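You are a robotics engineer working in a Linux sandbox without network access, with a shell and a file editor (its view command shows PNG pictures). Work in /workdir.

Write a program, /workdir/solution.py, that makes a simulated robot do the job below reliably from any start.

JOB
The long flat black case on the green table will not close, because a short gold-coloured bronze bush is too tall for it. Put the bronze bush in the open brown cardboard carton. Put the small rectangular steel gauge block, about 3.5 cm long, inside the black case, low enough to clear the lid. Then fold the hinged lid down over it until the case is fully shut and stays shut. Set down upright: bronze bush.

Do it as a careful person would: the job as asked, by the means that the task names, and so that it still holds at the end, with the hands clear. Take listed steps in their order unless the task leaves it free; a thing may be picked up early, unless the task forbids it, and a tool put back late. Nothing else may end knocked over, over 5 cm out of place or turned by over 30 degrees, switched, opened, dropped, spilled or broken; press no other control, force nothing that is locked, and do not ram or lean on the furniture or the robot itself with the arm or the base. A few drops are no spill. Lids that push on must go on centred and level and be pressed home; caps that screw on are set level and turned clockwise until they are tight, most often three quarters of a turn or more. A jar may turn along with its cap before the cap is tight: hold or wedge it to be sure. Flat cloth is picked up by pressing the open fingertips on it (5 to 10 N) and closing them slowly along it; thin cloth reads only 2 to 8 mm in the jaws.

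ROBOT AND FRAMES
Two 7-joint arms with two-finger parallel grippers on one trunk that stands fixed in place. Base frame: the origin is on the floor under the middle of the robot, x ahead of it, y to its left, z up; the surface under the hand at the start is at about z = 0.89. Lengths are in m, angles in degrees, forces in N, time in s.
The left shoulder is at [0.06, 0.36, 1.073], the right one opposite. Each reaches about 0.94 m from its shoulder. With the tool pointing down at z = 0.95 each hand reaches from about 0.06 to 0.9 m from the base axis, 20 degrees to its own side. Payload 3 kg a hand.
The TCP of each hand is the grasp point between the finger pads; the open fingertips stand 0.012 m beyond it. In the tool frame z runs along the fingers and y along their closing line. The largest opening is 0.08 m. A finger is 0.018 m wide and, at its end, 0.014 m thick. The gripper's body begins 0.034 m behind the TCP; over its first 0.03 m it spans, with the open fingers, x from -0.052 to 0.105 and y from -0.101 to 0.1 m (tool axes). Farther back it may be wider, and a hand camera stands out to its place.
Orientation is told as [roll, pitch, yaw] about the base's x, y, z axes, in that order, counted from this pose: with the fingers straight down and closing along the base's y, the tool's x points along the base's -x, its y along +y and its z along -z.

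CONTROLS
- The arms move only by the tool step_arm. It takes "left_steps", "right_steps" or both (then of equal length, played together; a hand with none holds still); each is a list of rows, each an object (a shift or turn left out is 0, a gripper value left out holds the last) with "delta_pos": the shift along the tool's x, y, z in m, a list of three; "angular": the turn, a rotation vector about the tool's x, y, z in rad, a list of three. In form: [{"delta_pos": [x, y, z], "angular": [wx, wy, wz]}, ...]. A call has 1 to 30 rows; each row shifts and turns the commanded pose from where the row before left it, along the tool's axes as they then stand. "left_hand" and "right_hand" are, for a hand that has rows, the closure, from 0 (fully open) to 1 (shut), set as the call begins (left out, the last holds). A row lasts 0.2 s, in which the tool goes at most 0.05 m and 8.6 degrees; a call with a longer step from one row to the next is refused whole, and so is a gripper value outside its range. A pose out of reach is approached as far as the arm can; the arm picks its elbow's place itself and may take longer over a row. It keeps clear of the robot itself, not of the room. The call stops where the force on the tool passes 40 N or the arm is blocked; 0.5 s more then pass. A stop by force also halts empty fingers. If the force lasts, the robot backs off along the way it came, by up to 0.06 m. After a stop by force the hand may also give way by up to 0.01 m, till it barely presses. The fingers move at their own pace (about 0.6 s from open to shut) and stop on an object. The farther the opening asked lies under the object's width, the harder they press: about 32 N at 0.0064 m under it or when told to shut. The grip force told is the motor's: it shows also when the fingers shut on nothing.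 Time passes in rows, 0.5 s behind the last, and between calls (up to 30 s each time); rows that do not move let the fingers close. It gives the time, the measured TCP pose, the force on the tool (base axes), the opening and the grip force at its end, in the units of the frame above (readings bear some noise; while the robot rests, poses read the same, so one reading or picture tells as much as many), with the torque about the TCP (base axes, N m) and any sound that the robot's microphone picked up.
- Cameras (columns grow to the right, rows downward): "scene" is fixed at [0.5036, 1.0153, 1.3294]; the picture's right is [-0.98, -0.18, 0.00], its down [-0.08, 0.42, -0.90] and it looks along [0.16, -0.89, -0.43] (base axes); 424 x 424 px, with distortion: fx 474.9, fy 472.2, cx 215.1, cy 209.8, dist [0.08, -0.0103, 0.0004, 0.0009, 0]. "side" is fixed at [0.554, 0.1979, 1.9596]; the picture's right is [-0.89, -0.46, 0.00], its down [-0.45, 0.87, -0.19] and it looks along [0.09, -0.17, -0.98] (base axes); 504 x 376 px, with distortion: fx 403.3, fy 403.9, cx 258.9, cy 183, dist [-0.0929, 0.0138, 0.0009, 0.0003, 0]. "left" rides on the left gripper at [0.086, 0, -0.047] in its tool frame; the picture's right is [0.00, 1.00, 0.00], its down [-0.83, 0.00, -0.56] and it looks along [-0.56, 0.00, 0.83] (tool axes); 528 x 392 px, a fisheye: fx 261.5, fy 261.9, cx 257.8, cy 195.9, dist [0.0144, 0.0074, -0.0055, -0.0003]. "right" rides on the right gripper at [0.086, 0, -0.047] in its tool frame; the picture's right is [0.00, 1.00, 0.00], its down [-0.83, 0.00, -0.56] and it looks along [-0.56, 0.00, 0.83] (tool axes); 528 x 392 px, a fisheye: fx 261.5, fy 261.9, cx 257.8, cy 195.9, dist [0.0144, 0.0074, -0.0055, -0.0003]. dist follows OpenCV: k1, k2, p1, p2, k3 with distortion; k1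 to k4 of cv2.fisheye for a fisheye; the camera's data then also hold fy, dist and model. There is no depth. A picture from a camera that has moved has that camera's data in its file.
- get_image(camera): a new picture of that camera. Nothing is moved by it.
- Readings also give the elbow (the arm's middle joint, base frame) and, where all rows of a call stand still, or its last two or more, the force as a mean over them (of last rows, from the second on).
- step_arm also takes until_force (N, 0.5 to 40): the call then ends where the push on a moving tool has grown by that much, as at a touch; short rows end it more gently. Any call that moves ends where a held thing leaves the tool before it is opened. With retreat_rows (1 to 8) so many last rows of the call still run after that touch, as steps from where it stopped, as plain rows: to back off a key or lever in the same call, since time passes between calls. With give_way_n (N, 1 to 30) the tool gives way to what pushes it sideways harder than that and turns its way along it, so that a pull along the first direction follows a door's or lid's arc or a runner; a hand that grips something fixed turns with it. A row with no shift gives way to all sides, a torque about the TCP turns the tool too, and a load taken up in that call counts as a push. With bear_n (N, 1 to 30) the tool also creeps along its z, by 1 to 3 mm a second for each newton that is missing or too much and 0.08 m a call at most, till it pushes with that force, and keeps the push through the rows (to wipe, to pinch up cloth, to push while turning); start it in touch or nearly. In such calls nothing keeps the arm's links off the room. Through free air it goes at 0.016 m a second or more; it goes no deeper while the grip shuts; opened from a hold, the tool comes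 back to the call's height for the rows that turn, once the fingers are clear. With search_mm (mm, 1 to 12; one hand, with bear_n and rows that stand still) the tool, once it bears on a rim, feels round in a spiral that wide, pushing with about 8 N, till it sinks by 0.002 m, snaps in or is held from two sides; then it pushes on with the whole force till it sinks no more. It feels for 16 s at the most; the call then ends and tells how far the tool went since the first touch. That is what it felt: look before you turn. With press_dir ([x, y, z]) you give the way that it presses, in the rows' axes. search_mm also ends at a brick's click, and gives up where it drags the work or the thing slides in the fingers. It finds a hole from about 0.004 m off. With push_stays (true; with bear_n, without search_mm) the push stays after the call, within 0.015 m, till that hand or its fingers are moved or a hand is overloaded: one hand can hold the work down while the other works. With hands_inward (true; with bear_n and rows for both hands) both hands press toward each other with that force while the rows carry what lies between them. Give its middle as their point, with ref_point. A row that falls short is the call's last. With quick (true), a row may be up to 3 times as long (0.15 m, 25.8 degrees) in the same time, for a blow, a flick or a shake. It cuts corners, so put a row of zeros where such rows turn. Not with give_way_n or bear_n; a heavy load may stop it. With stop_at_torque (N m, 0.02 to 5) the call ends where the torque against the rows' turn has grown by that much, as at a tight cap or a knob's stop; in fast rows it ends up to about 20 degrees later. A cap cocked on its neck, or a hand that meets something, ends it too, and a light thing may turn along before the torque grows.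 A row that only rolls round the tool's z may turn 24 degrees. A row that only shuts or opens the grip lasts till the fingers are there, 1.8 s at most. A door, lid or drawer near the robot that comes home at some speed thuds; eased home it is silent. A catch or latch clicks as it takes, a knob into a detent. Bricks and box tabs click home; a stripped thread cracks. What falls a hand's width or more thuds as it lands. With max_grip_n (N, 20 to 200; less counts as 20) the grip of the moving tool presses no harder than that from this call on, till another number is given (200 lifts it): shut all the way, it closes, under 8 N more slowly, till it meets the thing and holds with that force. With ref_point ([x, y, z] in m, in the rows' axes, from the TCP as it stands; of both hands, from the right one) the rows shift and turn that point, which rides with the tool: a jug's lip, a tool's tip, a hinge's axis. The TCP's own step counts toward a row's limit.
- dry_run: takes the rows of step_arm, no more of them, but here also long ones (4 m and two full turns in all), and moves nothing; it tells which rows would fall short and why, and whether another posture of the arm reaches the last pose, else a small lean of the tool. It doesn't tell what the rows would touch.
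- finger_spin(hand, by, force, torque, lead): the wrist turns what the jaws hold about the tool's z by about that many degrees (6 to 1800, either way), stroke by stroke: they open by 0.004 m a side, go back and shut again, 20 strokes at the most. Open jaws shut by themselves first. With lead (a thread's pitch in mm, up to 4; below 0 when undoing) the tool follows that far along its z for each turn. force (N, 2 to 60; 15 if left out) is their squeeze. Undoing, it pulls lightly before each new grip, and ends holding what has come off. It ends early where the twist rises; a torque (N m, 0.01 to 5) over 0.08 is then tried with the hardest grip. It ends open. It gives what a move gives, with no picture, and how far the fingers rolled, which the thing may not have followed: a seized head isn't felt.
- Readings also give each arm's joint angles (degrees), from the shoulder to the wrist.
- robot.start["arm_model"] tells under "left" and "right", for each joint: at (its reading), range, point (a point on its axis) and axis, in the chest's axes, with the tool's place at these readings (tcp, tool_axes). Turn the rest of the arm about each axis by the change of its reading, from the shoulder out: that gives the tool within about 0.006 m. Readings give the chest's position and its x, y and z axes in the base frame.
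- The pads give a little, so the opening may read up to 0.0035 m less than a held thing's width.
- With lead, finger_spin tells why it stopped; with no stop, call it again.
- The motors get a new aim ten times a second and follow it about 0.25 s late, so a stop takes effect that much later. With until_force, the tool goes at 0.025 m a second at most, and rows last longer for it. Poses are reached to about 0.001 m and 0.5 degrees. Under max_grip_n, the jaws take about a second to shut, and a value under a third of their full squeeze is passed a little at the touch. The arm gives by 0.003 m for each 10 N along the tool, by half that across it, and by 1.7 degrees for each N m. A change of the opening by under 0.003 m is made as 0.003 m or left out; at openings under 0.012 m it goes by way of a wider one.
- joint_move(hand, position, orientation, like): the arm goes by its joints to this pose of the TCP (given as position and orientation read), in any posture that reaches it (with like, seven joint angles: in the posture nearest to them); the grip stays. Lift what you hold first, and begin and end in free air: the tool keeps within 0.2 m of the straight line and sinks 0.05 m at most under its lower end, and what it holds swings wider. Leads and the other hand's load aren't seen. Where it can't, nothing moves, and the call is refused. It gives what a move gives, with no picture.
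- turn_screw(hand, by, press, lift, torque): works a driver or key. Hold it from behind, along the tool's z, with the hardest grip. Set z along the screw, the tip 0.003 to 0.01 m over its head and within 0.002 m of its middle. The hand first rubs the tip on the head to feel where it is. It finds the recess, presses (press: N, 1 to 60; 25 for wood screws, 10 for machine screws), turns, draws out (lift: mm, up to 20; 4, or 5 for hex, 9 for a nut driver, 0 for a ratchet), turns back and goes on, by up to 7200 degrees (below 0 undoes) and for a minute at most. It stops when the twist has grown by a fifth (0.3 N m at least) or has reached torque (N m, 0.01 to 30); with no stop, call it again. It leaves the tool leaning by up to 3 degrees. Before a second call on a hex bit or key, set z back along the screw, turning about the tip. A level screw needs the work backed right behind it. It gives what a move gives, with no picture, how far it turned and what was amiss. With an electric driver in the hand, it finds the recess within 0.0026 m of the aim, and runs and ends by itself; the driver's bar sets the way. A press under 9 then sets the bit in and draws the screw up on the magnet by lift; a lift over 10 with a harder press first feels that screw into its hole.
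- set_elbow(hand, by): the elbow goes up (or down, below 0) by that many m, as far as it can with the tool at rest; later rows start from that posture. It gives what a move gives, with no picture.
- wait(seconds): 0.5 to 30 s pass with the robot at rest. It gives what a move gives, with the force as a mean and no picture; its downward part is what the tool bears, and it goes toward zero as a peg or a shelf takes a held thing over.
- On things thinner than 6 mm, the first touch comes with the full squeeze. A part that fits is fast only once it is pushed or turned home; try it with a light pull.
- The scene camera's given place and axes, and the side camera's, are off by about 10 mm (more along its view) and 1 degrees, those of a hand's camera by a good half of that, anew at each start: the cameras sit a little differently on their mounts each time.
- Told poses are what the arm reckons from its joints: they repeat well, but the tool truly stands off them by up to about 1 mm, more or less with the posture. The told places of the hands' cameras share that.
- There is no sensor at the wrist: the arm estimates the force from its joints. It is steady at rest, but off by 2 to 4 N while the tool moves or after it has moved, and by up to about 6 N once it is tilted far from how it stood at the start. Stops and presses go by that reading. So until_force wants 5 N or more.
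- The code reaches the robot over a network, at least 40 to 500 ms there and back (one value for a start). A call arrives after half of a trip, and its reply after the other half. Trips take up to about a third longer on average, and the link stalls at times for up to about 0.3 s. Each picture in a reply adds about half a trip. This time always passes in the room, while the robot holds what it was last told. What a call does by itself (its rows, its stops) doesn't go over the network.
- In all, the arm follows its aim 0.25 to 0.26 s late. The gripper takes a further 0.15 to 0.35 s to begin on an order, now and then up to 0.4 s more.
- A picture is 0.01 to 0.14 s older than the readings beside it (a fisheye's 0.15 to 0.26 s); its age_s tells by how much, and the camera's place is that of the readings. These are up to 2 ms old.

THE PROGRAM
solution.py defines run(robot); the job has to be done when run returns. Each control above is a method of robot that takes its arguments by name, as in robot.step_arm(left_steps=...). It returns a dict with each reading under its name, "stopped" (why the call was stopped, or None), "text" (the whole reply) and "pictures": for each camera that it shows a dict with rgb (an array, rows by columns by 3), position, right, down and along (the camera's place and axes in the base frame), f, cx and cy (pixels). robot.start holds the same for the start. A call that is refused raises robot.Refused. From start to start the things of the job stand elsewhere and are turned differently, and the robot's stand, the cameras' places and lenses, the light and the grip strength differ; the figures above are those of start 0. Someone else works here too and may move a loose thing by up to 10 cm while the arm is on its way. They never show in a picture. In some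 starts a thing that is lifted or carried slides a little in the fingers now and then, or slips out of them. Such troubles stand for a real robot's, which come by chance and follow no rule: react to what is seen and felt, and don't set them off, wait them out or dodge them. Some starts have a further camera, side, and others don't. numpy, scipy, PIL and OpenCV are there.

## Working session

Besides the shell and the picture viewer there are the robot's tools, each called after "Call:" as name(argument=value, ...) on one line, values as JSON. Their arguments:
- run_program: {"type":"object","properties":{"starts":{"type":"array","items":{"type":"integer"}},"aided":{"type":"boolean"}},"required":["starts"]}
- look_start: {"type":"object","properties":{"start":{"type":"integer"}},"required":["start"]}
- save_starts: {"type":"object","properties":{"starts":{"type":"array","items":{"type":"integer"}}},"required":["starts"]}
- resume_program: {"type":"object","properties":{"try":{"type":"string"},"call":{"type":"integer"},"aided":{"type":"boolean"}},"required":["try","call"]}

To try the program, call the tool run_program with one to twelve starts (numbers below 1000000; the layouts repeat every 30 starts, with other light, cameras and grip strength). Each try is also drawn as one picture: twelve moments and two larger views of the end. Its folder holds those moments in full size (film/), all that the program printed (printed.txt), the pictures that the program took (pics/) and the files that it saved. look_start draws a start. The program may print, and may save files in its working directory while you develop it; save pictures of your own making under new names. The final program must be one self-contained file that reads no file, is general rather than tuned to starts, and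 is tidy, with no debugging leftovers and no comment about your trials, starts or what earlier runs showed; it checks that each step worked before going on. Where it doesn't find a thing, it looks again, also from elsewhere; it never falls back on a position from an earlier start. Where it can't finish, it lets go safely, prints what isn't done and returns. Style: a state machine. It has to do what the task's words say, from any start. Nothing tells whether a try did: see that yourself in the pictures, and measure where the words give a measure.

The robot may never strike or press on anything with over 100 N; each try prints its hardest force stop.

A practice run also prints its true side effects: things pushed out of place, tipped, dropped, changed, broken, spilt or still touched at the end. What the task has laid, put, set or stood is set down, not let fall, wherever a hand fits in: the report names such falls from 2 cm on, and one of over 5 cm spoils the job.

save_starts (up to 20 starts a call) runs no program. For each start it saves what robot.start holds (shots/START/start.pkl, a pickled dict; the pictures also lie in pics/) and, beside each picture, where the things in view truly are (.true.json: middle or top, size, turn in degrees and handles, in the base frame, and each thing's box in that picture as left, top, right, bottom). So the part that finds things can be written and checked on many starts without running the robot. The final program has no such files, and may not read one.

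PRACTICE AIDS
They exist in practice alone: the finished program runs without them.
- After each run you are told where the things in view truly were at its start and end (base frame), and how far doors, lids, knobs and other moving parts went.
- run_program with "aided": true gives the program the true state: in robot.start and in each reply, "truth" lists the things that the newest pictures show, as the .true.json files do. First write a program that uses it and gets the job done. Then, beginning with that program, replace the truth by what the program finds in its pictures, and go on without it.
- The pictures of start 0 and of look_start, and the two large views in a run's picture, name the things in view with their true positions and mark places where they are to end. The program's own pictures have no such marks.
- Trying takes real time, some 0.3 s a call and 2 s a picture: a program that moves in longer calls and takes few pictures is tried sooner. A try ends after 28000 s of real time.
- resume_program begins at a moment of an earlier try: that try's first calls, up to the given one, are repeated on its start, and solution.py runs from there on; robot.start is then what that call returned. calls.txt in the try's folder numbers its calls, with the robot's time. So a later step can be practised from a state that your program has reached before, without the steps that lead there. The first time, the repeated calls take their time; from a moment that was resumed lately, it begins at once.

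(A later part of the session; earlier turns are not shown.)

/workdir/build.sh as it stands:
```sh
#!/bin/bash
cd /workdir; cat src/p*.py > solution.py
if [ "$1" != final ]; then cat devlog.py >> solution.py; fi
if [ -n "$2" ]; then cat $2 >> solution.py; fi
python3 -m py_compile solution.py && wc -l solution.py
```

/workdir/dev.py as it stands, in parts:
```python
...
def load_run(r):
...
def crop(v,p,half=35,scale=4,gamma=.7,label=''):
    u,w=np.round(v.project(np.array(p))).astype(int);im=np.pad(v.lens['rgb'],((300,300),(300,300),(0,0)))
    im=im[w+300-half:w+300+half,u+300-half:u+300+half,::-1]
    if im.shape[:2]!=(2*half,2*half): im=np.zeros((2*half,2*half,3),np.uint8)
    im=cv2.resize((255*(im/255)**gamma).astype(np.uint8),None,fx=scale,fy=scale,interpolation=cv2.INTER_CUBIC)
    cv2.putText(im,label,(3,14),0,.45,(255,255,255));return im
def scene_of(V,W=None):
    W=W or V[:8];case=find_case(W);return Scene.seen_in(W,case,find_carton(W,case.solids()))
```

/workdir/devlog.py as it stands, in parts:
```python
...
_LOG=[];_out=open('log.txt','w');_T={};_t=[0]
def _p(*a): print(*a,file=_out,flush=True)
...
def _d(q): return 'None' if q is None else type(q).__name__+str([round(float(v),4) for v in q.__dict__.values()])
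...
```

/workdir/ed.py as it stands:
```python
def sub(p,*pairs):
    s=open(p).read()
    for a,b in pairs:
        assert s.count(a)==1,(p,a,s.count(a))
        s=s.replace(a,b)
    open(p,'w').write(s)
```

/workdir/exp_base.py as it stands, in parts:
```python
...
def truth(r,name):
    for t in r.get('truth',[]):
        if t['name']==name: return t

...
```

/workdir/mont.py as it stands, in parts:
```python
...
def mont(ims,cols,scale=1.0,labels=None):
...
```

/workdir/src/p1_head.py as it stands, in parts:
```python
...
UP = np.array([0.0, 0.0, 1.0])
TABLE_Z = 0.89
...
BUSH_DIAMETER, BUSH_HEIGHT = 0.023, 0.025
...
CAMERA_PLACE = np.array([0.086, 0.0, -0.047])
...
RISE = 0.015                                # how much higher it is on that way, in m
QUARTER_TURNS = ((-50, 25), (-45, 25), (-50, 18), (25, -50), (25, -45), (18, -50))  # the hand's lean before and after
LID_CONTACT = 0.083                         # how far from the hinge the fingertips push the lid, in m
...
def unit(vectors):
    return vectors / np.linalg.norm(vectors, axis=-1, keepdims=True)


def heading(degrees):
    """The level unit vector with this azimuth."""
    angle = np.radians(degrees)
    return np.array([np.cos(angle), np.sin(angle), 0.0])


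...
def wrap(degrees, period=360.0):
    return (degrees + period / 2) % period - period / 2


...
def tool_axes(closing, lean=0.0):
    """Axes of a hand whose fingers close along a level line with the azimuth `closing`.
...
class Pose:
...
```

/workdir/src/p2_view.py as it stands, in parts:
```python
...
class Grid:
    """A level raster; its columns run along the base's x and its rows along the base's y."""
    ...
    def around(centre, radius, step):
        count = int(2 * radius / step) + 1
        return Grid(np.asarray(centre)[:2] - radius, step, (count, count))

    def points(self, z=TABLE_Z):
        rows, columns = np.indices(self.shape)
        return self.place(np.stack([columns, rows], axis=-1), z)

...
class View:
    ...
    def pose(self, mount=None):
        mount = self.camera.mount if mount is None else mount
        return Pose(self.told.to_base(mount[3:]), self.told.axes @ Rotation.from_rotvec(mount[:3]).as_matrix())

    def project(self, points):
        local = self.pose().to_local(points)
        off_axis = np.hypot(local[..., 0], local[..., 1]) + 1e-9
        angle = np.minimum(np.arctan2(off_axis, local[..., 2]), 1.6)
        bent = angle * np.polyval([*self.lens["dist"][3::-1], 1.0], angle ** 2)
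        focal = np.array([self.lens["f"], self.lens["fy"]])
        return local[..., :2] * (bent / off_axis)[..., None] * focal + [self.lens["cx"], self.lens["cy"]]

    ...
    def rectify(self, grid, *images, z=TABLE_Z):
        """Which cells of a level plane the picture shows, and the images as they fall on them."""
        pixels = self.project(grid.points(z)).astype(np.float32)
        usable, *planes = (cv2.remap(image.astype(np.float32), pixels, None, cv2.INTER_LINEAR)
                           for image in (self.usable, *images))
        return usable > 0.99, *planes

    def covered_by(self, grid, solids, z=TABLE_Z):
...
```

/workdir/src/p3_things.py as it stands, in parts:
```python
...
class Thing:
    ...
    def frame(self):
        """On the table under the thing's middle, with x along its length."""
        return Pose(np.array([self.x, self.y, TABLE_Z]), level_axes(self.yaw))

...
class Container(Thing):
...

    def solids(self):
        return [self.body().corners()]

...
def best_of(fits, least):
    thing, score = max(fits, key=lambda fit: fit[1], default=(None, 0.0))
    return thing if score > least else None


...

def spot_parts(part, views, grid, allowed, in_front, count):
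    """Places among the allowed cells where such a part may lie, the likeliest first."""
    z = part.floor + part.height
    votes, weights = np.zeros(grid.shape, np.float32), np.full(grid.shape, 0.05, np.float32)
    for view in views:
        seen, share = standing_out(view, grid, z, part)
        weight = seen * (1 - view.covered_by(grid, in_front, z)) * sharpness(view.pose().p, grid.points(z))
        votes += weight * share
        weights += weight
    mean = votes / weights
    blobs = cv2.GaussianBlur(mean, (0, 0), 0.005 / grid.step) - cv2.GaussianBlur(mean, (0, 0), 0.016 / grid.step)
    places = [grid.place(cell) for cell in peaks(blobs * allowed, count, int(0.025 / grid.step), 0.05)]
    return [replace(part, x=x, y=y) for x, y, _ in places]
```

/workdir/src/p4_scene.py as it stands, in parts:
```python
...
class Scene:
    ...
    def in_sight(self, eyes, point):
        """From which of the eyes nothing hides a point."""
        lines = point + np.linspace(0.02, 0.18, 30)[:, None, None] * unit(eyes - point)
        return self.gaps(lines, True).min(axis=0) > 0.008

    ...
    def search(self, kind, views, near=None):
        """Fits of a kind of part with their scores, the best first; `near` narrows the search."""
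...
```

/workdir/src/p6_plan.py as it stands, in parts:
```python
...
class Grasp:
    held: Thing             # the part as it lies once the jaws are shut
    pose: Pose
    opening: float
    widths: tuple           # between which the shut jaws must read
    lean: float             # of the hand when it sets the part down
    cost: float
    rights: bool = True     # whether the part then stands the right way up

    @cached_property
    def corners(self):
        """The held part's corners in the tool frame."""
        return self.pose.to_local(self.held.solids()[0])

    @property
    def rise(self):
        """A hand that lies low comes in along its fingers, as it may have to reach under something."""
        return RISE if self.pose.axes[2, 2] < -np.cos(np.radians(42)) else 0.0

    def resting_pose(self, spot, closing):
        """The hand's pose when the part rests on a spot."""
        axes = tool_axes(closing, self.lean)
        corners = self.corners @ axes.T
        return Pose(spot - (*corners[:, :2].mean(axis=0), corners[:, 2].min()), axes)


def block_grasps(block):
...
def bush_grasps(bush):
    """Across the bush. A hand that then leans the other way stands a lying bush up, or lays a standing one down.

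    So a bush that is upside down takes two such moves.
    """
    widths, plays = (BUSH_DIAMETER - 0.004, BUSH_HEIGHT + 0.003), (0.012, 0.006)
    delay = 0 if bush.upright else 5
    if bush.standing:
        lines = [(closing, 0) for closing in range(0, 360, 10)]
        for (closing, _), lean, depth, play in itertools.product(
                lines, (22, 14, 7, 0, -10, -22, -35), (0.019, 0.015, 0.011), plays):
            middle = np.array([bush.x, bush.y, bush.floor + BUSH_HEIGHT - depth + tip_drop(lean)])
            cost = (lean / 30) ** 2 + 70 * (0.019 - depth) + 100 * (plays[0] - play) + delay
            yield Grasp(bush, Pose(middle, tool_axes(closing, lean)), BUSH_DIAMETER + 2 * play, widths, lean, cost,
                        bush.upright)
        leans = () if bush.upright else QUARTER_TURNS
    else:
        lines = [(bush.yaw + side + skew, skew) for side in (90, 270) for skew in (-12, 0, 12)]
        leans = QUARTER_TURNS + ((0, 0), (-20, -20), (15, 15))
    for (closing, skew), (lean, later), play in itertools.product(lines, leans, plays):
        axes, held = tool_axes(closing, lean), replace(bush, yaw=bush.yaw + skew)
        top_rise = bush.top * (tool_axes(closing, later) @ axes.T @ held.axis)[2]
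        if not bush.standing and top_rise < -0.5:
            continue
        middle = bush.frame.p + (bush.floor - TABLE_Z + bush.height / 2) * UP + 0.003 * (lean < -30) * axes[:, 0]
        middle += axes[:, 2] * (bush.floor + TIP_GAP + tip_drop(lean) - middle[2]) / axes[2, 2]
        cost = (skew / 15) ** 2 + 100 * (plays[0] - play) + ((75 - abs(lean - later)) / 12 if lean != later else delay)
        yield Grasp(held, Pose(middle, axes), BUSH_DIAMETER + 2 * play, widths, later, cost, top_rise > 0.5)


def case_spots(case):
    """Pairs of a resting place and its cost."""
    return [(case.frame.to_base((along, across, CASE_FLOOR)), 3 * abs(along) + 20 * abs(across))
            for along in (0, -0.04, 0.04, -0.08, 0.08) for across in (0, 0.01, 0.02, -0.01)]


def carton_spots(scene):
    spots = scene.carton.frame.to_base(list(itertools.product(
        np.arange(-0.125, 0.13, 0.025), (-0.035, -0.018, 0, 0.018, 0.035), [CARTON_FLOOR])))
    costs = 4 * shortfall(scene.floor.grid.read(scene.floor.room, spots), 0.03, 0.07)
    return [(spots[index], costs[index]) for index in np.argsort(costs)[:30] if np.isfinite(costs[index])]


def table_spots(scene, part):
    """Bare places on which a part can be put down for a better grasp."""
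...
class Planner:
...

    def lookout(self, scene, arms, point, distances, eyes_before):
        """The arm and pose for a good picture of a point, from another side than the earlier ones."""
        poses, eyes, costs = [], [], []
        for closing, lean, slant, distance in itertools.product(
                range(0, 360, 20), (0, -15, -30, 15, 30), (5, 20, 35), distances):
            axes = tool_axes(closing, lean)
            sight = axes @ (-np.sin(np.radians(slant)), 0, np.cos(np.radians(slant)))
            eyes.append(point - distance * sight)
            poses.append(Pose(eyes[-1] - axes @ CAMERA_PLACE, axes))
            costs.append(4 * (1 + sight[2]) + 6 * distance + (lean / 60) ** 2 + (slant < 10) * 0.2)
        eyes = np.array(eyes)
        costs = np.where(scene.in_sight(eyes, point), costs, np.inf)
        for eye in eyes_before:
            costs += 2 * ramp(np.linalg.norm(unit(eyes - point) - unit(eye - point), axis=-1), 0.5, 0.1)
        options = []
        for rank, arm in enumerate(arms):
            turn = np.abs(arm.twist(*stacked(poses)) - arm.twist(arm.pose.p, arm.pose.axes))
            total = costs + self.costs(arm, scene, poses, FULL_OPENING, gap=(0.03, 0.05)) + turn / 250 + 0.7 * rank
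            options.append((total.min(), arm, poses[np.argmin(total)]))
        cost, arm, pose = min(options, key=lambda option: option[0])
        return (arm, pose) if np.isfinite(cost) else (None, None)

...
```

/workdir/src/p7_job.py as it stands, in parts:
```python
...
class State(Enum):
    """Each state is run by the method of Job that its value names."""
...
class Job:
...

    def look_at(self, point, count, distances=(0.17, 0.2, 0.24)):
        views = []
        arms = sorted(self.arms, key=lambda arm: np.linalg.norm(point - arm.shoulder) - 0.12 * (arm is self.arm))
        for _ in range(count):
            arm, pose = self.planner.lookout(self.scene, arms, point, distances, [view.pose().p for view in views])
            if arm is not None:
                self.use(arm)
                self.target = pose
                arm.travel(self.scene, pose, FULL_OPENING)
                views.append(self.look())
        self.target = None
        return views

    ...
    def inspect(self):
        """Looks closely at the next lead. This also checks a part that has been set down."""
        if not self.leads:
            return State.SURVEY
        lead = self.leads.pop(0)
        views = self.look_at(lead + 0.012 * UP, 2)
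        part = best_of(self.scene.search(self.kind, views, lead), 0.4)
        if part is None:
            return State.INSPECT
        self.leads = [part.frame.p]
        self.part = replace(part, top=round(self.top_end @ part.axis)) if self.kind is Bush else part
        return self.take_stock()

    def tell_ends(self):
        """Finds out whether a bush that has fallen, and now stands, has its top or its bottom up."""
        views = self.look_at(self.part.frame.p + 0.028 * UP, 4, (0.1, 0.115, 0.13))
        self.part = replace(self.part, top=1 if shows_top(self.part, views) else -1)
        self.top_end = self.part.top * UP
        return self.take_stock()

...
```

View /workdir/runs/009_start70/film.png

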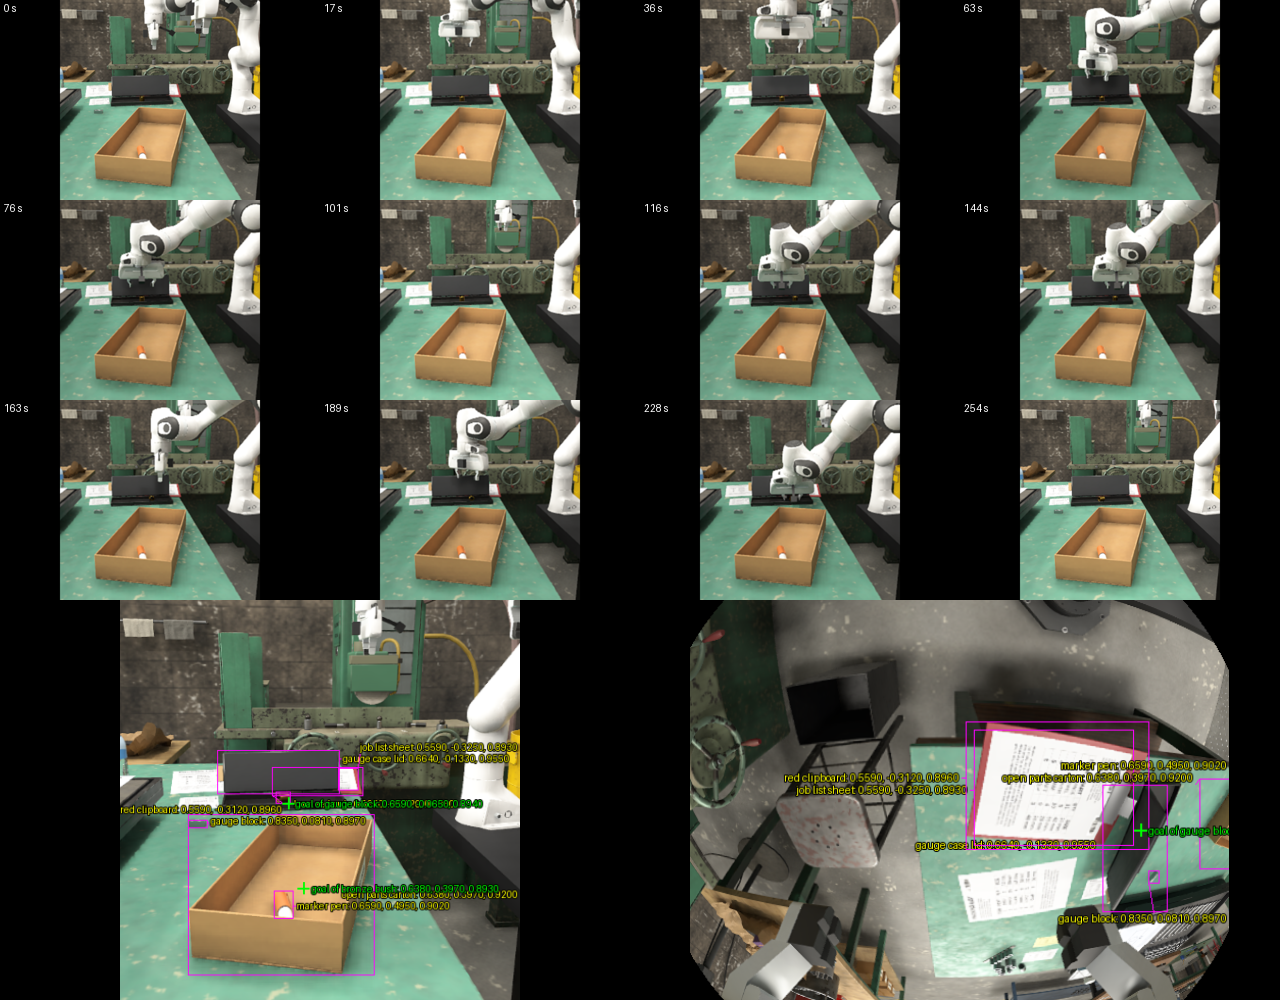

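```bash
cd /workdir && cat mont.py; cat > t_e.py <<'E'
from dev import *
rows=[]
for r in sys.argv[1:]:
    V,D=load_run(r);ims=[]
    for i,d in enumerate(D['views']):
        if d['state'] in('ends','tell_ends'):
            v=V[i];t=v.truth['bronze bush'];c=np.array(t.get('now',t['centre']))+[0,0,.006]
            dist=np.linalg.norm(v.pose().p-c)
            ims.append(crop(v,c,45,2,label='%s %d t%d %.0fmm'%(r[-2:],i,t['tilt'],dist*1e3)))
    while len(ims)%8: ims.append(0*ims[0])
    rows+=[np.hstack(ims[k:k+8]) for k in range(0,len(ims),8)]
cv2.imwrite('/tmp/e.png',np.vstack(rows))
E
python3 t_e.py 009_start65 009_start77
```

```text
import cv2,numpy as np,sys,pickle
def mont(ims,cols,scale=1.0,labels=None):
    h=max(i.shape[0] for i in ims);w=max(i.shape[1] for i in ims)
    rows=(len(ims)+cols-1)//cols
    M=np.zeros((rows*h,cols*w,3),np.uint8)
    for k,i in enumerate(ims):
        i=i.copy()
        if labels: cv2.putText(i,str(labels[k]),(5,20),0,0.7,(0,255,255),2)
        M[k//cols*h:k//cols*h+i.shape[0],k%cols*w:k%cols*w+i.shape[1]]=i
    if scale!=1: M=cv2.resize(M,None,fx=scale,fy=scale,interpolation=cv2.INTER_AREA if scale<1 else cv2.INTER_CUBIC)
    return M
if __name__=='__main__':
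    cam=sys.argv[1]; ss=[int(x) for x in sys.argv[3:]]
    ims=[pickle.load(open(f'shots/{s}/start.pkl','rb'))['pictures'][cam]['rgb'][:,:,::-1] for s in ss]
    cv2.imwrite(sys.argv[2],mont(ims,3,1,ss))
```

View /tmp/e.png

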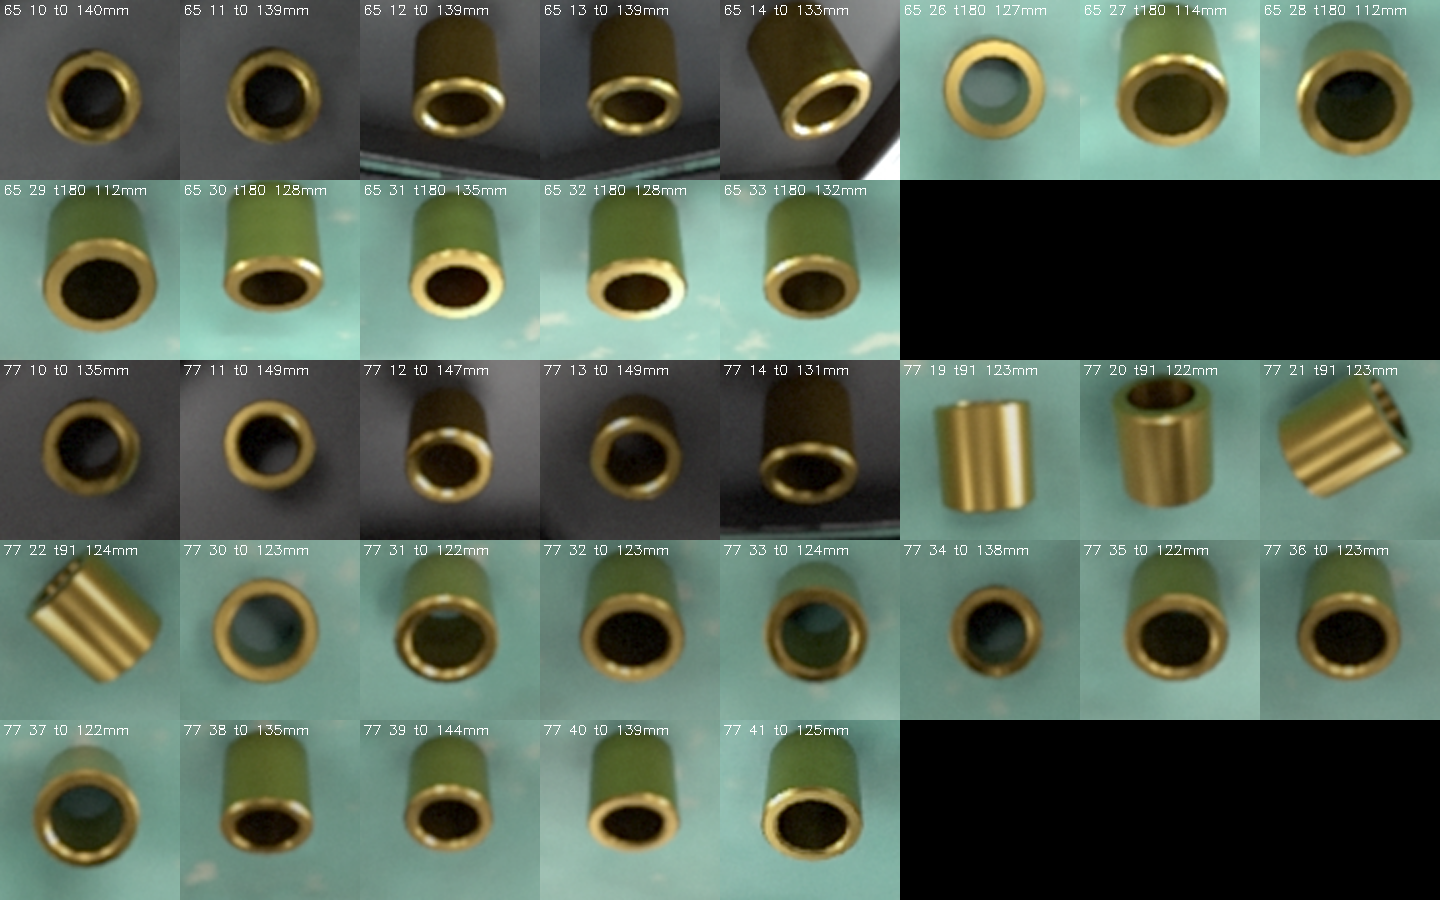

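```bash
cd /workdir && python3 - <<'E'
from dev import *
V,D=load_run('009_start77')
for i in (10,19,30): print(D['views'][i]['truth']['bronze bush'])
print(D['start'].keys())
import os
for r in sorted(os.listdir('runs')):
    if os.path.exists(f'runs/{r}/data.pkl') and r>='006':
        V,D=load_run(r)
        print(r,[(i,d['state'][:3],d['truth']['bronze bush']['tilt']) for i,d in enumerate(D['views']) if d['state']=='inspect' and d['step']==0 and 'bronze bush' in d['truth']])
E
cat runs/009_start77/printed.txt | head -20
```

```text
{'name': 'bronze bush', 'centre': [0.659, -0.065, 0.906], 'size': [0.023, 0.023, 0.025], 'yaw': 90.0, 'tilt': 0, 'foot_top_z': [0.894, 0.919]}
{'name': 'bronze bush', 'centre': [0.654, 0.095, 0.902], 'size': [0.023, 0.023, 0.025], 'yaw': 3.0, 'tilt': 91, 'foot_top_z': [0.886, 0.917]}
{'name': 'bronze bush', 'centre': [0.635, 0.106, 0.903], 'size': [0.023, 0.023, 0.025], 'yaw': 65.0, 'tilt': 0, 'foot_top_z': [0.89, 0.915]}
dict_keys(['stopped', 'text', 't', 'left_position', 'left_orientation', 'left_ft_force', 'left_torque', 'left_gripper_width', 'left_grasp_force', 'left_joint angles', 'left_elbow', 'right_position', 'right_orientation', 'right_ft_force', 'right_torque', 'right_gripper_width', 'right_grasp_force', 'right_joint angles', 'right_elbow', 'chest position', 'chest axes', 'truth', 'arm_model'])
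006_start0 [(8, 'ins', 0), (9, 'ins', 0), (12, 'ins', 0), (13, 'ins', 0)]
008_start31 [(8, 'ins', 0), (9, 'ins', 0), (12, 'ins', 0), (13, 'ins', 0)]
008_start33 [(8, 'ins', 0), (9, 'ins', 0), (11, 'ins', 0), (12, 'ins', 0), (15, 'ins', 0), (16, 'ins', 0)]
008_start41 [(8, 'ins', 0), (9, 'ins', 0), (11, 'ins', 0), (12, 'ins', 0), (14, 'ins', 89), (15, 'ins', 89), (17, 'ins', 89), (18, 'ins', 89), (20, 'ins', 89), (21, 'ins', 89), (23, 'ins', 89), (24, 'ins', 89), (26, 'ins', 89), (27, 'ins', 89), (29, 'ins', 89), (30, 'ins', 89), (32, 'ins', 89), (33, 'ins', 89), (35, 'ins', 89), (36, 'ins', 89), (38, 'ins', 89), (39, 'ins', 89), (41, 'ins', 89), (42, 'ins', 89), (44, 'ins', 89), (45, 'ins', 89), (47, 'ins', 89), (48, 'ins', 89), (50, 'ins', 89), (51, 'ins', 89), (53, 'ins', 89), (54, 'ins', 89), (56, 'ins', 89), (57, 'ins', 89)]
008_start42 [(8, 'ins', 0), (9, 'ins', 0), (11, 'ins', 0), (12, 'ins', 0), (15, 'ins', 0), (16, 'ins', 0)]
008_start43 [(8, 'ins', 0), (9, 'ins', 0), (12, 'ins', 0), (13, 'ins', 0)]
008_start46 [(8, 'ins', 0), (9, 'ins', 0), (12, 'ins', 0), (13, 'ins', 0)]
008_start48 [(8, 'ins', 0), (9, 'ins', 0), (11, 'ins', 0), (12, 'ins', 0), (15, 'ins', 0), (16, 'ins', 0)]
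008_start55 [(8, 'ins', 0), (9, 'ins', 0), (11, 'ins', 180), (12, 'ins', 180), (15, 'ins', 180), (16, 'ins', 180)]
009_start62 [(8, 'ins', 0), (9, 'ins', 0), (16, 'ins', 91), (17, 'ins', 91), (20, 'ins', 0), (21, 'ins', 0)]
009_start65 [(8, 'ins', 0), (9, 'ins', 0), (16, 'ins', 0), (17, 'ins', 0), (20, 'ins', 91), (21, 'ins', 91), (24, 'ins', 180), (25, 'ins', 180)]
009_start69 [(8, 'ins', 0), (9, 'ins', 0), (16, 'ins', 0), (17, 'ins', 0), (20, 'ins', 90), (21, 'ins', 90), (28, 'ins', 0), (29, 'ins', 0)]
009_start70 [(8, 'ins', 0), (9, 'ins', 0), (16, 'ins', 0), (17, 'ins', 0), (19, 'ins', 91), (20, 'ins', 91), (22, 'ins', 91), (23, 'ins', 91), (25, 'ins', 91), (26, 'ins', 91), (28, 'ins', 89), (29, 'ins', 89)]
009_start75 [(8, 'ins', 0), (9, 'ins', 0), (16, 'ins', 0), (17, 'ins', 0), (20, 'ins', 90), (21, 'ins', 90), (27, 'ins', 90), (28, 'ins', 90), (31, 'ins', 0), (32, 'ins', 0)]
009_start77 [(8, 'ins', 0), (9, 'ins', 0), (17, 'ins', 91), (18, 'ins', 91), (24, 'ins', 91), (25, 'ins', 91), (28, 'ins', 0), (29, 'ins', 0)]
009_start80 [(8, 'ins', 0), (9, 'ins', 0), (16, 'ins', 0), (17, 'ins', 0), (20, 'ins', 91), (21, 'ins', 91), (27, 'ins', 90), (28, 'ins', 90), (30, 'ins', 91), (31, 'ins', 91), (38, 'ins', 0), (39, 'ins', 0)]
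009_start89 [(8, 'ins', 0), (9, 'ins', 0), (16, 'ins', 0), (17, 'ins', 0), (19, 'ins', 0), (20, 'ins', 0)]
grasp: the jaws have not got the bronze bush
Not done: the bronze bush is not standing in the carton; the gauge block is not in the case; the case is not shut.
t 298.1 pictures 42 surveys 1
```

```bash
cd /workdir && cat > t_post.py <<'E'
from dev import *
import os
# list of (run, i) inspect pairs with bush truth
def pairs():
    for r in sorted(os.listdir('runs')):
        if os.path.exists(f'runs/{r}/data.pkl') and r>='008':
            V,D=load_run(r);I=[i for i,d in enumerate(D['views']) if d['state']=='inspect' and d['step']==0 and 'bronze bush' in d['truth']]
            last=None
            for i in I:
                if i+1 in I and (i-1 not in I or (I.index(i)%2==0)):
                    t=D['views'][i+1]['truth']['bronze bush'];c=t.get('now',t['centre'])
                    if c!=last: yield r,V,i,t
                    last=c
if __name__=='__main__':
    ims=[]
    for r,V,i,t in pairs():
        if i==8 and len(ims)>8: continue
        c=np.array(t.get('now',t['centre']))
        for v in V[i:i+2]:
            ims.append(crop(v,c,30,2,label='%s %d t%d'%(r[-2:],i,t['tilt'])))
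    cv2.imwrite('/tmp/e.png',mont(ims,12))
E
python3 t_post.py
```

```text
(no output)
```

View /tmp/e.png

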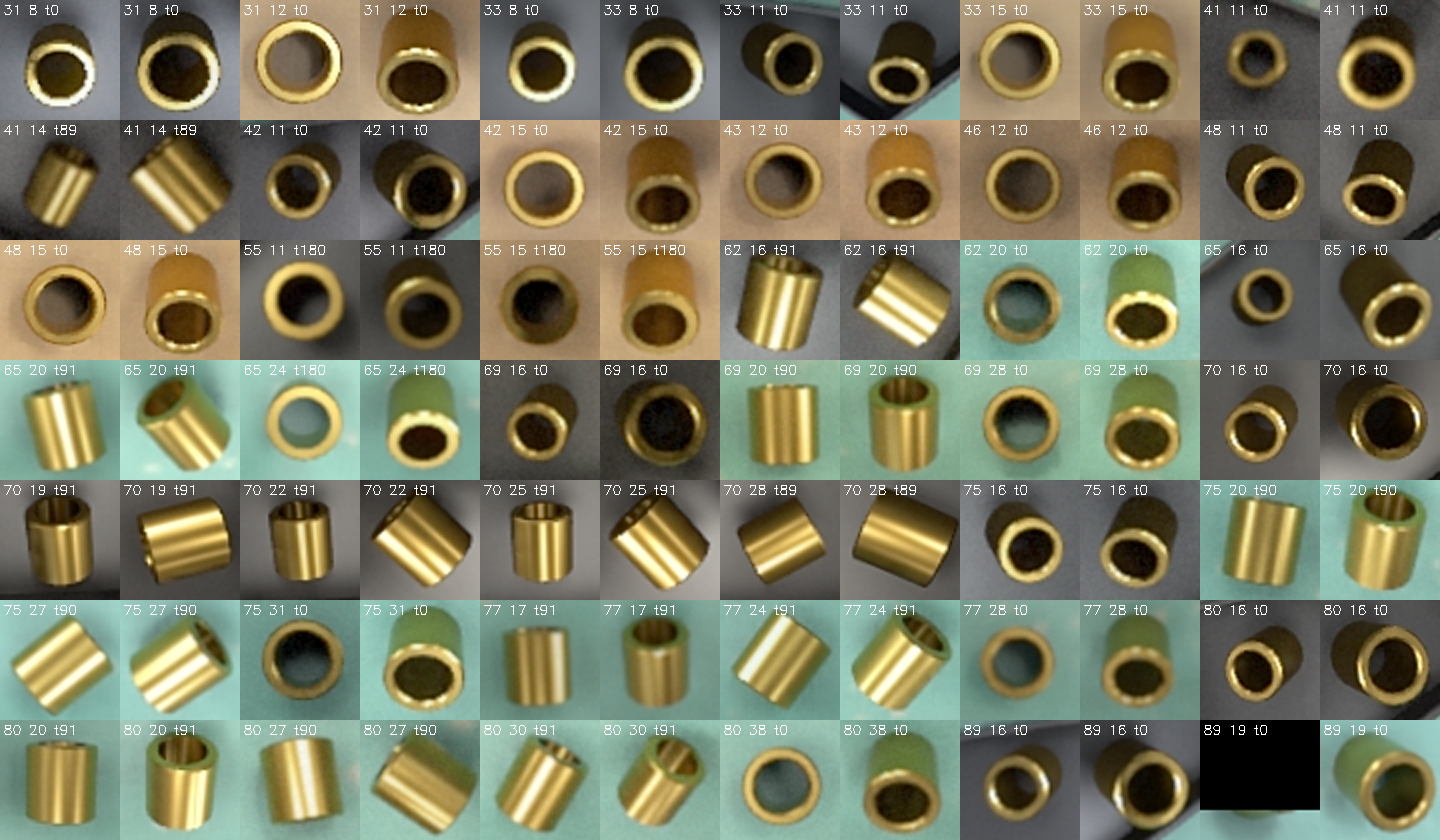

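```bash
cd /workdir && cat > t_grain.py <<'E'
from t_post import *
def grain(bush,views,R=0.0105):
    grid=Grid.around(bush.frame.p,0.014,0.0005)
    inside=np.linalg.norm(grid.points()-bush.frame.p,axis=-1)<R
    out=[]
    for view in views:
        seen,light=view.rectify(grid,view.light,z=bush.floor+0.021)
        dy,dx=np.gradient(cv2.GaussianBlur(light,(0,0),1.0));s=(dx+1j*dy)[inside&seen]
        out.append(np.sum(s**2/(np.abs(s)+1e-6))/(np.sum(np.abs(s))+1e-6))
    return out
S={}
for r,V,i,t in pairs():
    if r not in S: S[r]=scene_of(V)
    c=np.array(t.get('now',t['centre']));vs=V[i:i+2]
    b=best_of(S[r].search(Bush,vs,c),0.4)
    if b is None: print(r,i,'none');continue
    g=grain(b,vs);m=np.mean(g)
    print(r,i,'tilt',t['tilt'],'fit standing',b.standing,'err %.1f %.1f'%tuple(1e3*(b.frame.p-c)[:2]),'coh',np.abs(g).round(2),'%.2f'%abs(m),'yaw err %.1f fit %.1f'%(wrap(np.degrees(np.angle(m))/2-t['yaw'],180),wrap(b.yaw-90-t['yaw'],180)) if 45<t['tilt']<135 else '',flush=True)
E
time python3 t_grain.py
```

```text
008_start31 8 tilt 0 fit standing True err 0.0 -1.1 coh [0.09 0.1 ] 0.02 
008_start31 12 tilt 0 fit standing True err -0.9 -0.8 coh [0.12 0.11] 0.02 
008_start33 8 tilt 0 fit standing True err -0.1 0.8 coh [0.05 0.06] 0.01 
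008_start33 11 tilt 0 fit standing True err 1.1 1.2 coh [0.11 0.07] 0.04 
008_start33 15 tilt 0 fit standing True err -0.9 0.4 coh [0.18 0.04] 0.11 
008_start41 8 tilt 0 fit standing True err -0.7 0.7 coh [0.02 0.14] 0.07 
008_start41 11 tilt 0 fit standing True err -0.8 0.0 coh [0.06 0.06] 0.06 
008_start41 14 tilt 89 fit standing False err 0.2 -0.6 coh [0.97 0.97] 0.97 yaw err 1.2 fit 1.8
008_start42 8 tilt 0 fit standing True err 1.1 0.0 coh [0.2  0.13] 0.04 
008_start42 11 tilt 0 fit standing True err 1.2 0.0 coh [0.15 0.14] 0.12 
008_start42 15 tilt 0 fit standing True err 0.4 0.4 coh [0.03 0.06] 0.01 
008_start43 8 tilt 0 fit standing True err 0.4 0.4 coh [0.17 0.07] 0.05 
008_start43 12 tilt 0 fit standing True err -0.5 1.3 coh [0.2  0.06] 0.08 
008_start46 8 tilt 0 fit standing True err -0.9 -1.1 coh [0.09 0.06] 0.07 
008_start46 12 tilt 0 fit standing True err 0.0 -1.6 coh [0.07 0.05] 0.05 
008_start48 8 tilt 0 fit standing True err 1.5 0.0 coh [0.14 0.02] 0.06 
008_start48 11 tilt 0 fit standing True err 1.1 0.4 coh [0.11 0.09] 0.06 
008_start48 15 tilt 0 fit standing True err 0.8 0.4 coh [0.2  0.06] 0.10 
008_start55 8 tilt 0 fit standing True err -0.4 1.1 coh [0.06 0.17] 0.08 
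008_start55 11 tilt 180 fit standing True err -0.8 1.1 coh [0.11 0.04] 0.04 
008_start55 15 tilt 180 fit standing True err 0.4 0.0 coh [0.08 0.18] 0.08 
009_start62 8 tilt 0 fit standing True err 0.0 0.0 coh [0.18 0.18] 0.01 
009_start62 16 tilt 91 fit standing False err -0.3 0.6 coh [0.97 0.99] 0.98 yaw err 1.1 fit 1.2
009_start62 20 tilt 0 fit standing True err 0.4 0.0 coh [0.29 0.06] 0.18 
009_start65 8 tilt 0 fit standing True err 0.4 0.4 coh [0.14 0.1 ] 0.03 
009_start65 16 tilt 0 fit standing True err 1.5 0.5 coh [0.12 0.11] 0.05 
009_start65 20 tilt 91 fit standing False err -0.9 1.0 coh [0.99 0.9 ] 0.94 yaw err 10.2 fit 5.0
009_start65 24 tilt 180 fit standing True err 0.8 0.9 coh [0.11 0.02] 0.05 
009_start69 8 tilt 0 fit standing True err 0.4 -1.6 coh [0.09 0.05] 0.03 
009_start69 16 tilt 0 fit standing True err 0.1 -0.7 coh [0.16 0.17] 0.12 
009_start69 20 tilt 90 fit standing True err 1.1 -0.3 coh [0.99 0.96] 0.98 yaw err -0.6 fit -86.5
009_start69 28 tilt 0 fit standing True err 0.4 -0.8 coh [0.2  0.13] 0.16 
009_start70 8 tilt 0 fit standing True err 0.0 -0.9 coh [0.18 0.09] 0.05 
009_start70 16 tilt 0 fit standing True err -0.4 -1.6 coh [0.16 0.19] 0.13 
009_start70 19 tilt 91 fit standing False err -0.1 -0.9 coh [0.95 0.98] 0.96 yaw err 0.9 fit 0.5
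009_start70 22 tilt 91 fit standing False err -0.5 -0.7 coh [0.97 0.96] 0.97 yaw err 1.2 fit 1.2
009_start70 25 tilt 91 fit standing False err 0.2 -0.4 coh [0.98 0.98] 0.98 yaw err 0.6 fit 0.2
009_start70 28 tilt 89 fit standing False err 0.3 -1.1 coh [0.98 0.98] 0.98 yaw err -0.9 fit -3.5
009_start75 8 tilt 0 fit standing True err 0.4 0.0 coh [0.04 0.08] 0.03 
009_start75 16 tilt 0 fit standing True err 0.9 -0.2 coh [0.05 0.14] 0.07 
009_start75 20 tilt 90 fit standing True err 1.1 0.5 coh [0.98 0.91] 0.95 yaw err 0.2 fit -65.0
009_start75 27 tilt 90 fit standing False err -1.4 0.8 coh [0.99 0.97] 0.98 yaw err -0.2 fit -7.5
009_start75 31 tilt 0 fit standing True err 1.2 0.0 coh [0.15 0.1 ] 0.12 
009_start77 8 tilt 0 fit standing True err -0.9 -1.6 coh [0.12 0.02] 0.05 
009_start77 17 tilt 91 fit standing True err -1.3 -1.0 coh [0.99 0.88] 0.93 yaw err 0.3 fit -81.8
009_start77 24 tilt 91 fit standing False err 0.1 -0.9 coh [0.99 0.96] 0.98 yaw err 1.5 fit -3.0
009_start77 28 tilt 0 fit standing True err -1.3 -0.4 coh [0.13 0.1 ] 0.07 
009_start80 8 tilt 0 fit standing True err 0.8 -0.4 coh [0.07 0.06] 0.02 
009_start80 16 tilt 0 fit standing True err 0.5 -0.4 coh [0.12 0.07] 0.06 
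009_start80 20 tilt 91 fit standing True err -0.1 0.1 coh [0.95 0.93] 0.94 yaw err -0.1 fit 52.2
009_start80 27 tilt 90 fit standing False err -0.9 0.3 coh [0.98 0.96] 0.97 yaw err -1.7 fit 7.2
009_start80 30 tilt 91 fit standing True err -0.6 0.0 coh [0.96 0.91] 0.94 yaw err 0.9 fit 62.2
009_start80 38 tilt 0 fit standing True err -1.1 0.4 coh [0.07 0.11] 0.09 
009_start89 8 tilt 0 fit standing True err 1.1 -0.4 coh [0.15 0.07] 0.04 
009_start89 16 tilt 0 fit standing True err 0.9 -0.4 coh [0.19 0.12] 0.11 
009_start89 19 tilt 0 fit standing True err 1.1 0.1 coh [0.   0.12] 0.06 
real	1m43.228s
user	1m41.268s
sys	0m2.864s
```

```bash
cd /workdir && cat ed.py && python3 - <<'E'
from ed import sub
sub('src/p2_view.py',('''        pixels = self.project(grid.points(z)).astype(np.float32)
        usable, *planes = (cv2.remap(image.astype(np.float32), pixels, None, cv2.INTER_LINEAR)
                           for image in (self.usable, *images))
        return usable > 0.99, *planes
''','''        return self.sample(grid.points(z), *images)

    def sample(self, points, *images):
        """Which of an array of points the picture shows, and the images' values there."""
        pixels = self.project(points).astype(np.float32)
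        usable, *values = (cv2.remap(image.astype(np.float32), pixels, None, cv2.INTER_LINEAR)
                           for image in (self.usable, *images))
        return usable > 0.99, *values
'''))
sub('src/p3_things.py',('''    def solids(self):
        ring = [''','''    @property
    def middle(self):
        return np.array([self.x, self.y, self.floor + self.height / 2])

    def end(self, sign):
        """At the middle of the end face toward which the axis points (1) or of the other one (-1), with z out of it."""
        across = heading(self.yaw + 90)
        normal = sign * self.axis
        return Pose(self.middle + BUSH_HEIGHT / 2 * normal, np.column_stack([across, np.cross(normal, across), normal]))

    def solids(self):
        ring = ['''),
('''def spot_parts(''','''def posture_of(bush, views):
    """The bush with the posture that its glints show: rings when it stands, lines along its axis when it lies."""
    grid = Grid.around(bush.frame.p, 0.014, 0.0005)
    inside = np.linalg.norm(grid.points() - bush.frame.p, axis=-1) < 0.0105
    slopes = []
    for view in views:
        seen, light = view.rectify(grid, view.light, z=bush.floor + 0.021)
        along_y, along_x = np.gradient(cv2.GaussianBlur(light, (0, 0), 1.0))
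        slopes.append((along_x + 1j * along_y)[inside & seen])
    slopes = np.concatenate(slopes)
    grain = np.sum(slopes ** 2 / (np.abs(slopes) + 1e-6)) / (np.sum(np.abs(slopes)) + 1e-6)
    return replace(bush, standing=bool(abs(grain) < 0.55), yaw=float(np.angle(grain, deg=True) / 2 + 90))


def spot_parts('''))
sub('src/p4_scene.py',('''        lines = point + np.linspace(0.02, 0.18, 30)[:, None, None] * unit(eyes - point)
''','''        lines = np.linspace(point + 0.02 * unit(eyes - point), eyes, 30)
'''))
sub('src/p6_plan.py',('''    def lookout(self, scene, arms, point, distances, eyes_before):
        """The arm and pose for a good picture of a point, from another side than the earlier ones."""
        poses, eyes, costs = [], [], []
        for closing, lean, slant, distance in itertools.product(
                range(0, 360, 20), (0, -15, -30, 15, 30), (5, 20, 35), distances):
            axes = tool_axes(closing, lean)
            sight = axes @ (-np.sin(np.radians(slant)), 0, np.cos(np.radians(slant)))
            eyes.append(point - distance * sight)
            poses.append(Pose(eyes[-1] - axes @ CAMERA_PLACE, axes))
            costs.append(4 * (1 + sight[2]) + 6 * distance + (lean / 60) ** 2 + (slant < 10) * 0.2)
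        eyes = np.array(eyes)
        costs = np.where(scene.in_sight(eyes, point), costs, np.inf)
''','''    def lookout(self, scene, arms, point, normal, distances, eyes_before):
        """The arm and pose for a good picture of a face with this middle and normal, from another side than before."""
        poses, eyes, costs = [], [], []
        for closing, lean, slant, distance in itertools.product(
                range(0, 360, 20), (0, -15, -30, 12, 25), (5, 20, 35), distances):
            axes = tool_axes(closing, lean)
            sight = axes @ (-np.sin(np.radians(slant)), 0, np.cos(np.radians(slant)))
            pose = Pose(point - distance * sight - axes @ CAMERA_PLACE, axes)
            if pose.p[2] > LOWEST_LOOKOUT and sight @ normal < -0.5:
                poses.append(pose)
                eyes.append(point - distance * sight)
                costs.append(4 * (1 + sight @ normal) + 1.3 * np.log(distance) + (lean / 60) ** 2 + (slant < 10) * 0.2)
        eyes, gap = np.array(eyes), np.array([0.18, 0.3]) * min(distances)
        costs = np.where(scene.in_sight(eyes, point), costs, np.inf)
'''),('gap=(0.03, 0.05)','gap=gap'),
('''        middle = bush.frame.p + (bush.floor - TABLE_Z + bush.height / 2) * UP + 0.003 * (lean < -30) * axes[:, 0]
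''','''        middle = bush.middle + 0.003 * (lean < -30) * axes[:, 0]
'''))
sub('src/p1_head.py',('''QUARTER_TURNS =''','''LOWEST_LOOKOUT = TABLE_Z + 0.05               # of the TCP while a picture is taken, in m
QUARTER_TURNS ='''))
sub('src/p7_job.py',('''    def look_at(self, point, count, distances=(0.17, 0.2, 0.24)):
''','''    def look_at(self, point, count, distances=(0.17, 0.2, 0.24), normal=UP):
'''),('''self.planner.lookout(self.scene, arms, point, distances, [view.pose().p for view in views])''',
'''self.planner.lookout(self.scene, arms, point, normal, distances, [view.pose().p for view in views])'''),
('''        self.leads = [part.frame.p]
        self.part = replace(part, top=round(self.top_end @ part.axis)) if self.kind is Bush else part
''','''        if self.kind is Bush:
            part = posture_of(part, views)
            part = replace(part, top=round(self.top_end @ part.axis))
        self.part, self.leads = part, [part.frame.p]
'''),
('''self.look_at(self.part.frame.p + 0.028 * UP, 4, (0.1, 0.115, 0.13))''','''self.look_at(self.part.end(1).p, 3, CLOSE_UP)'''))
sub('src/p1_head.py',('''QUARTER_TURNS =''','''CLOSE_UP = (0.055, 0.065, 0.08, 0.1, 0.125)     # distances from which an end of the bush is looked at, in m
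QUARTER_TURNS ='''))
E
cat > exp3.py <<'E'

# experiment: picture both ends of the bush, standing and lying, on the table, in the case and in the carton
import random
_N=[0];_E=[]
def _pics(J):
    b=J.part
    if b.standing:
        b=J.part=replace(b,top=1 if _T['bronze bush']['tilt']<90 else -1);J.top_end=b.top*UP
    for sign in ((1,) if b.standing else (1,-1)):
        _S[0]='ends';e=b.end(sign);n=len(_LOG)
        J.look_at(e.p,3 if b.standing else 2,CLOSE_UP,e.axes[:,2])
        for d in _LOG[n:]: d.update(bush=dict(b.__dict__),sign=sign,is_top=sign*b.top)
        _p('ENDS',_d(b),sign,len(_LOG)-n)
def _take(self):
    _pics(self)
    if not _E: _E.extend(random.Random(int(abs(self.robot.start['left_position'][0])*1e4)).sample(['case','table','carton'],3))
    _N[0]+=1;b=self.part
    if _N[0]>6 or (_N[0]>4 and b.upright): return State.END
    if b.standing: self.part=replace(b,top=-1)      # lay it down
    elif b.top and _N[0]!=4: self.part=replace(b,top=-b.top)    # stand it upside down
    return State.PLAN
Job.take_stock=_take
def _spots(self,scene,direct):
    where=_E[_N[0]%3]
    return case_spots(scene.case) if where=='case' else carton_spots(scene) if where=='carton' else table_spots(scene,self.part)
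Job.spots=_spots
_bg=bush_grasps
def bush_grasps(b): return [replace(g,rights=True) for g in _bg(b) if abs(g.lean-np.degrees(np.arcsin(-g.pose.axes[2,0])))>5]
E
./build.sh dev exp3.py
```

```text
def sub(p,*pairs):
    s=open(p).read()
    for a,b in pairs:
        assert s.count(a)==1,(p,a,s.count(a))
        s=s.replace(a,b)
    open(p,'w').write(s)
1756 solution.py
```

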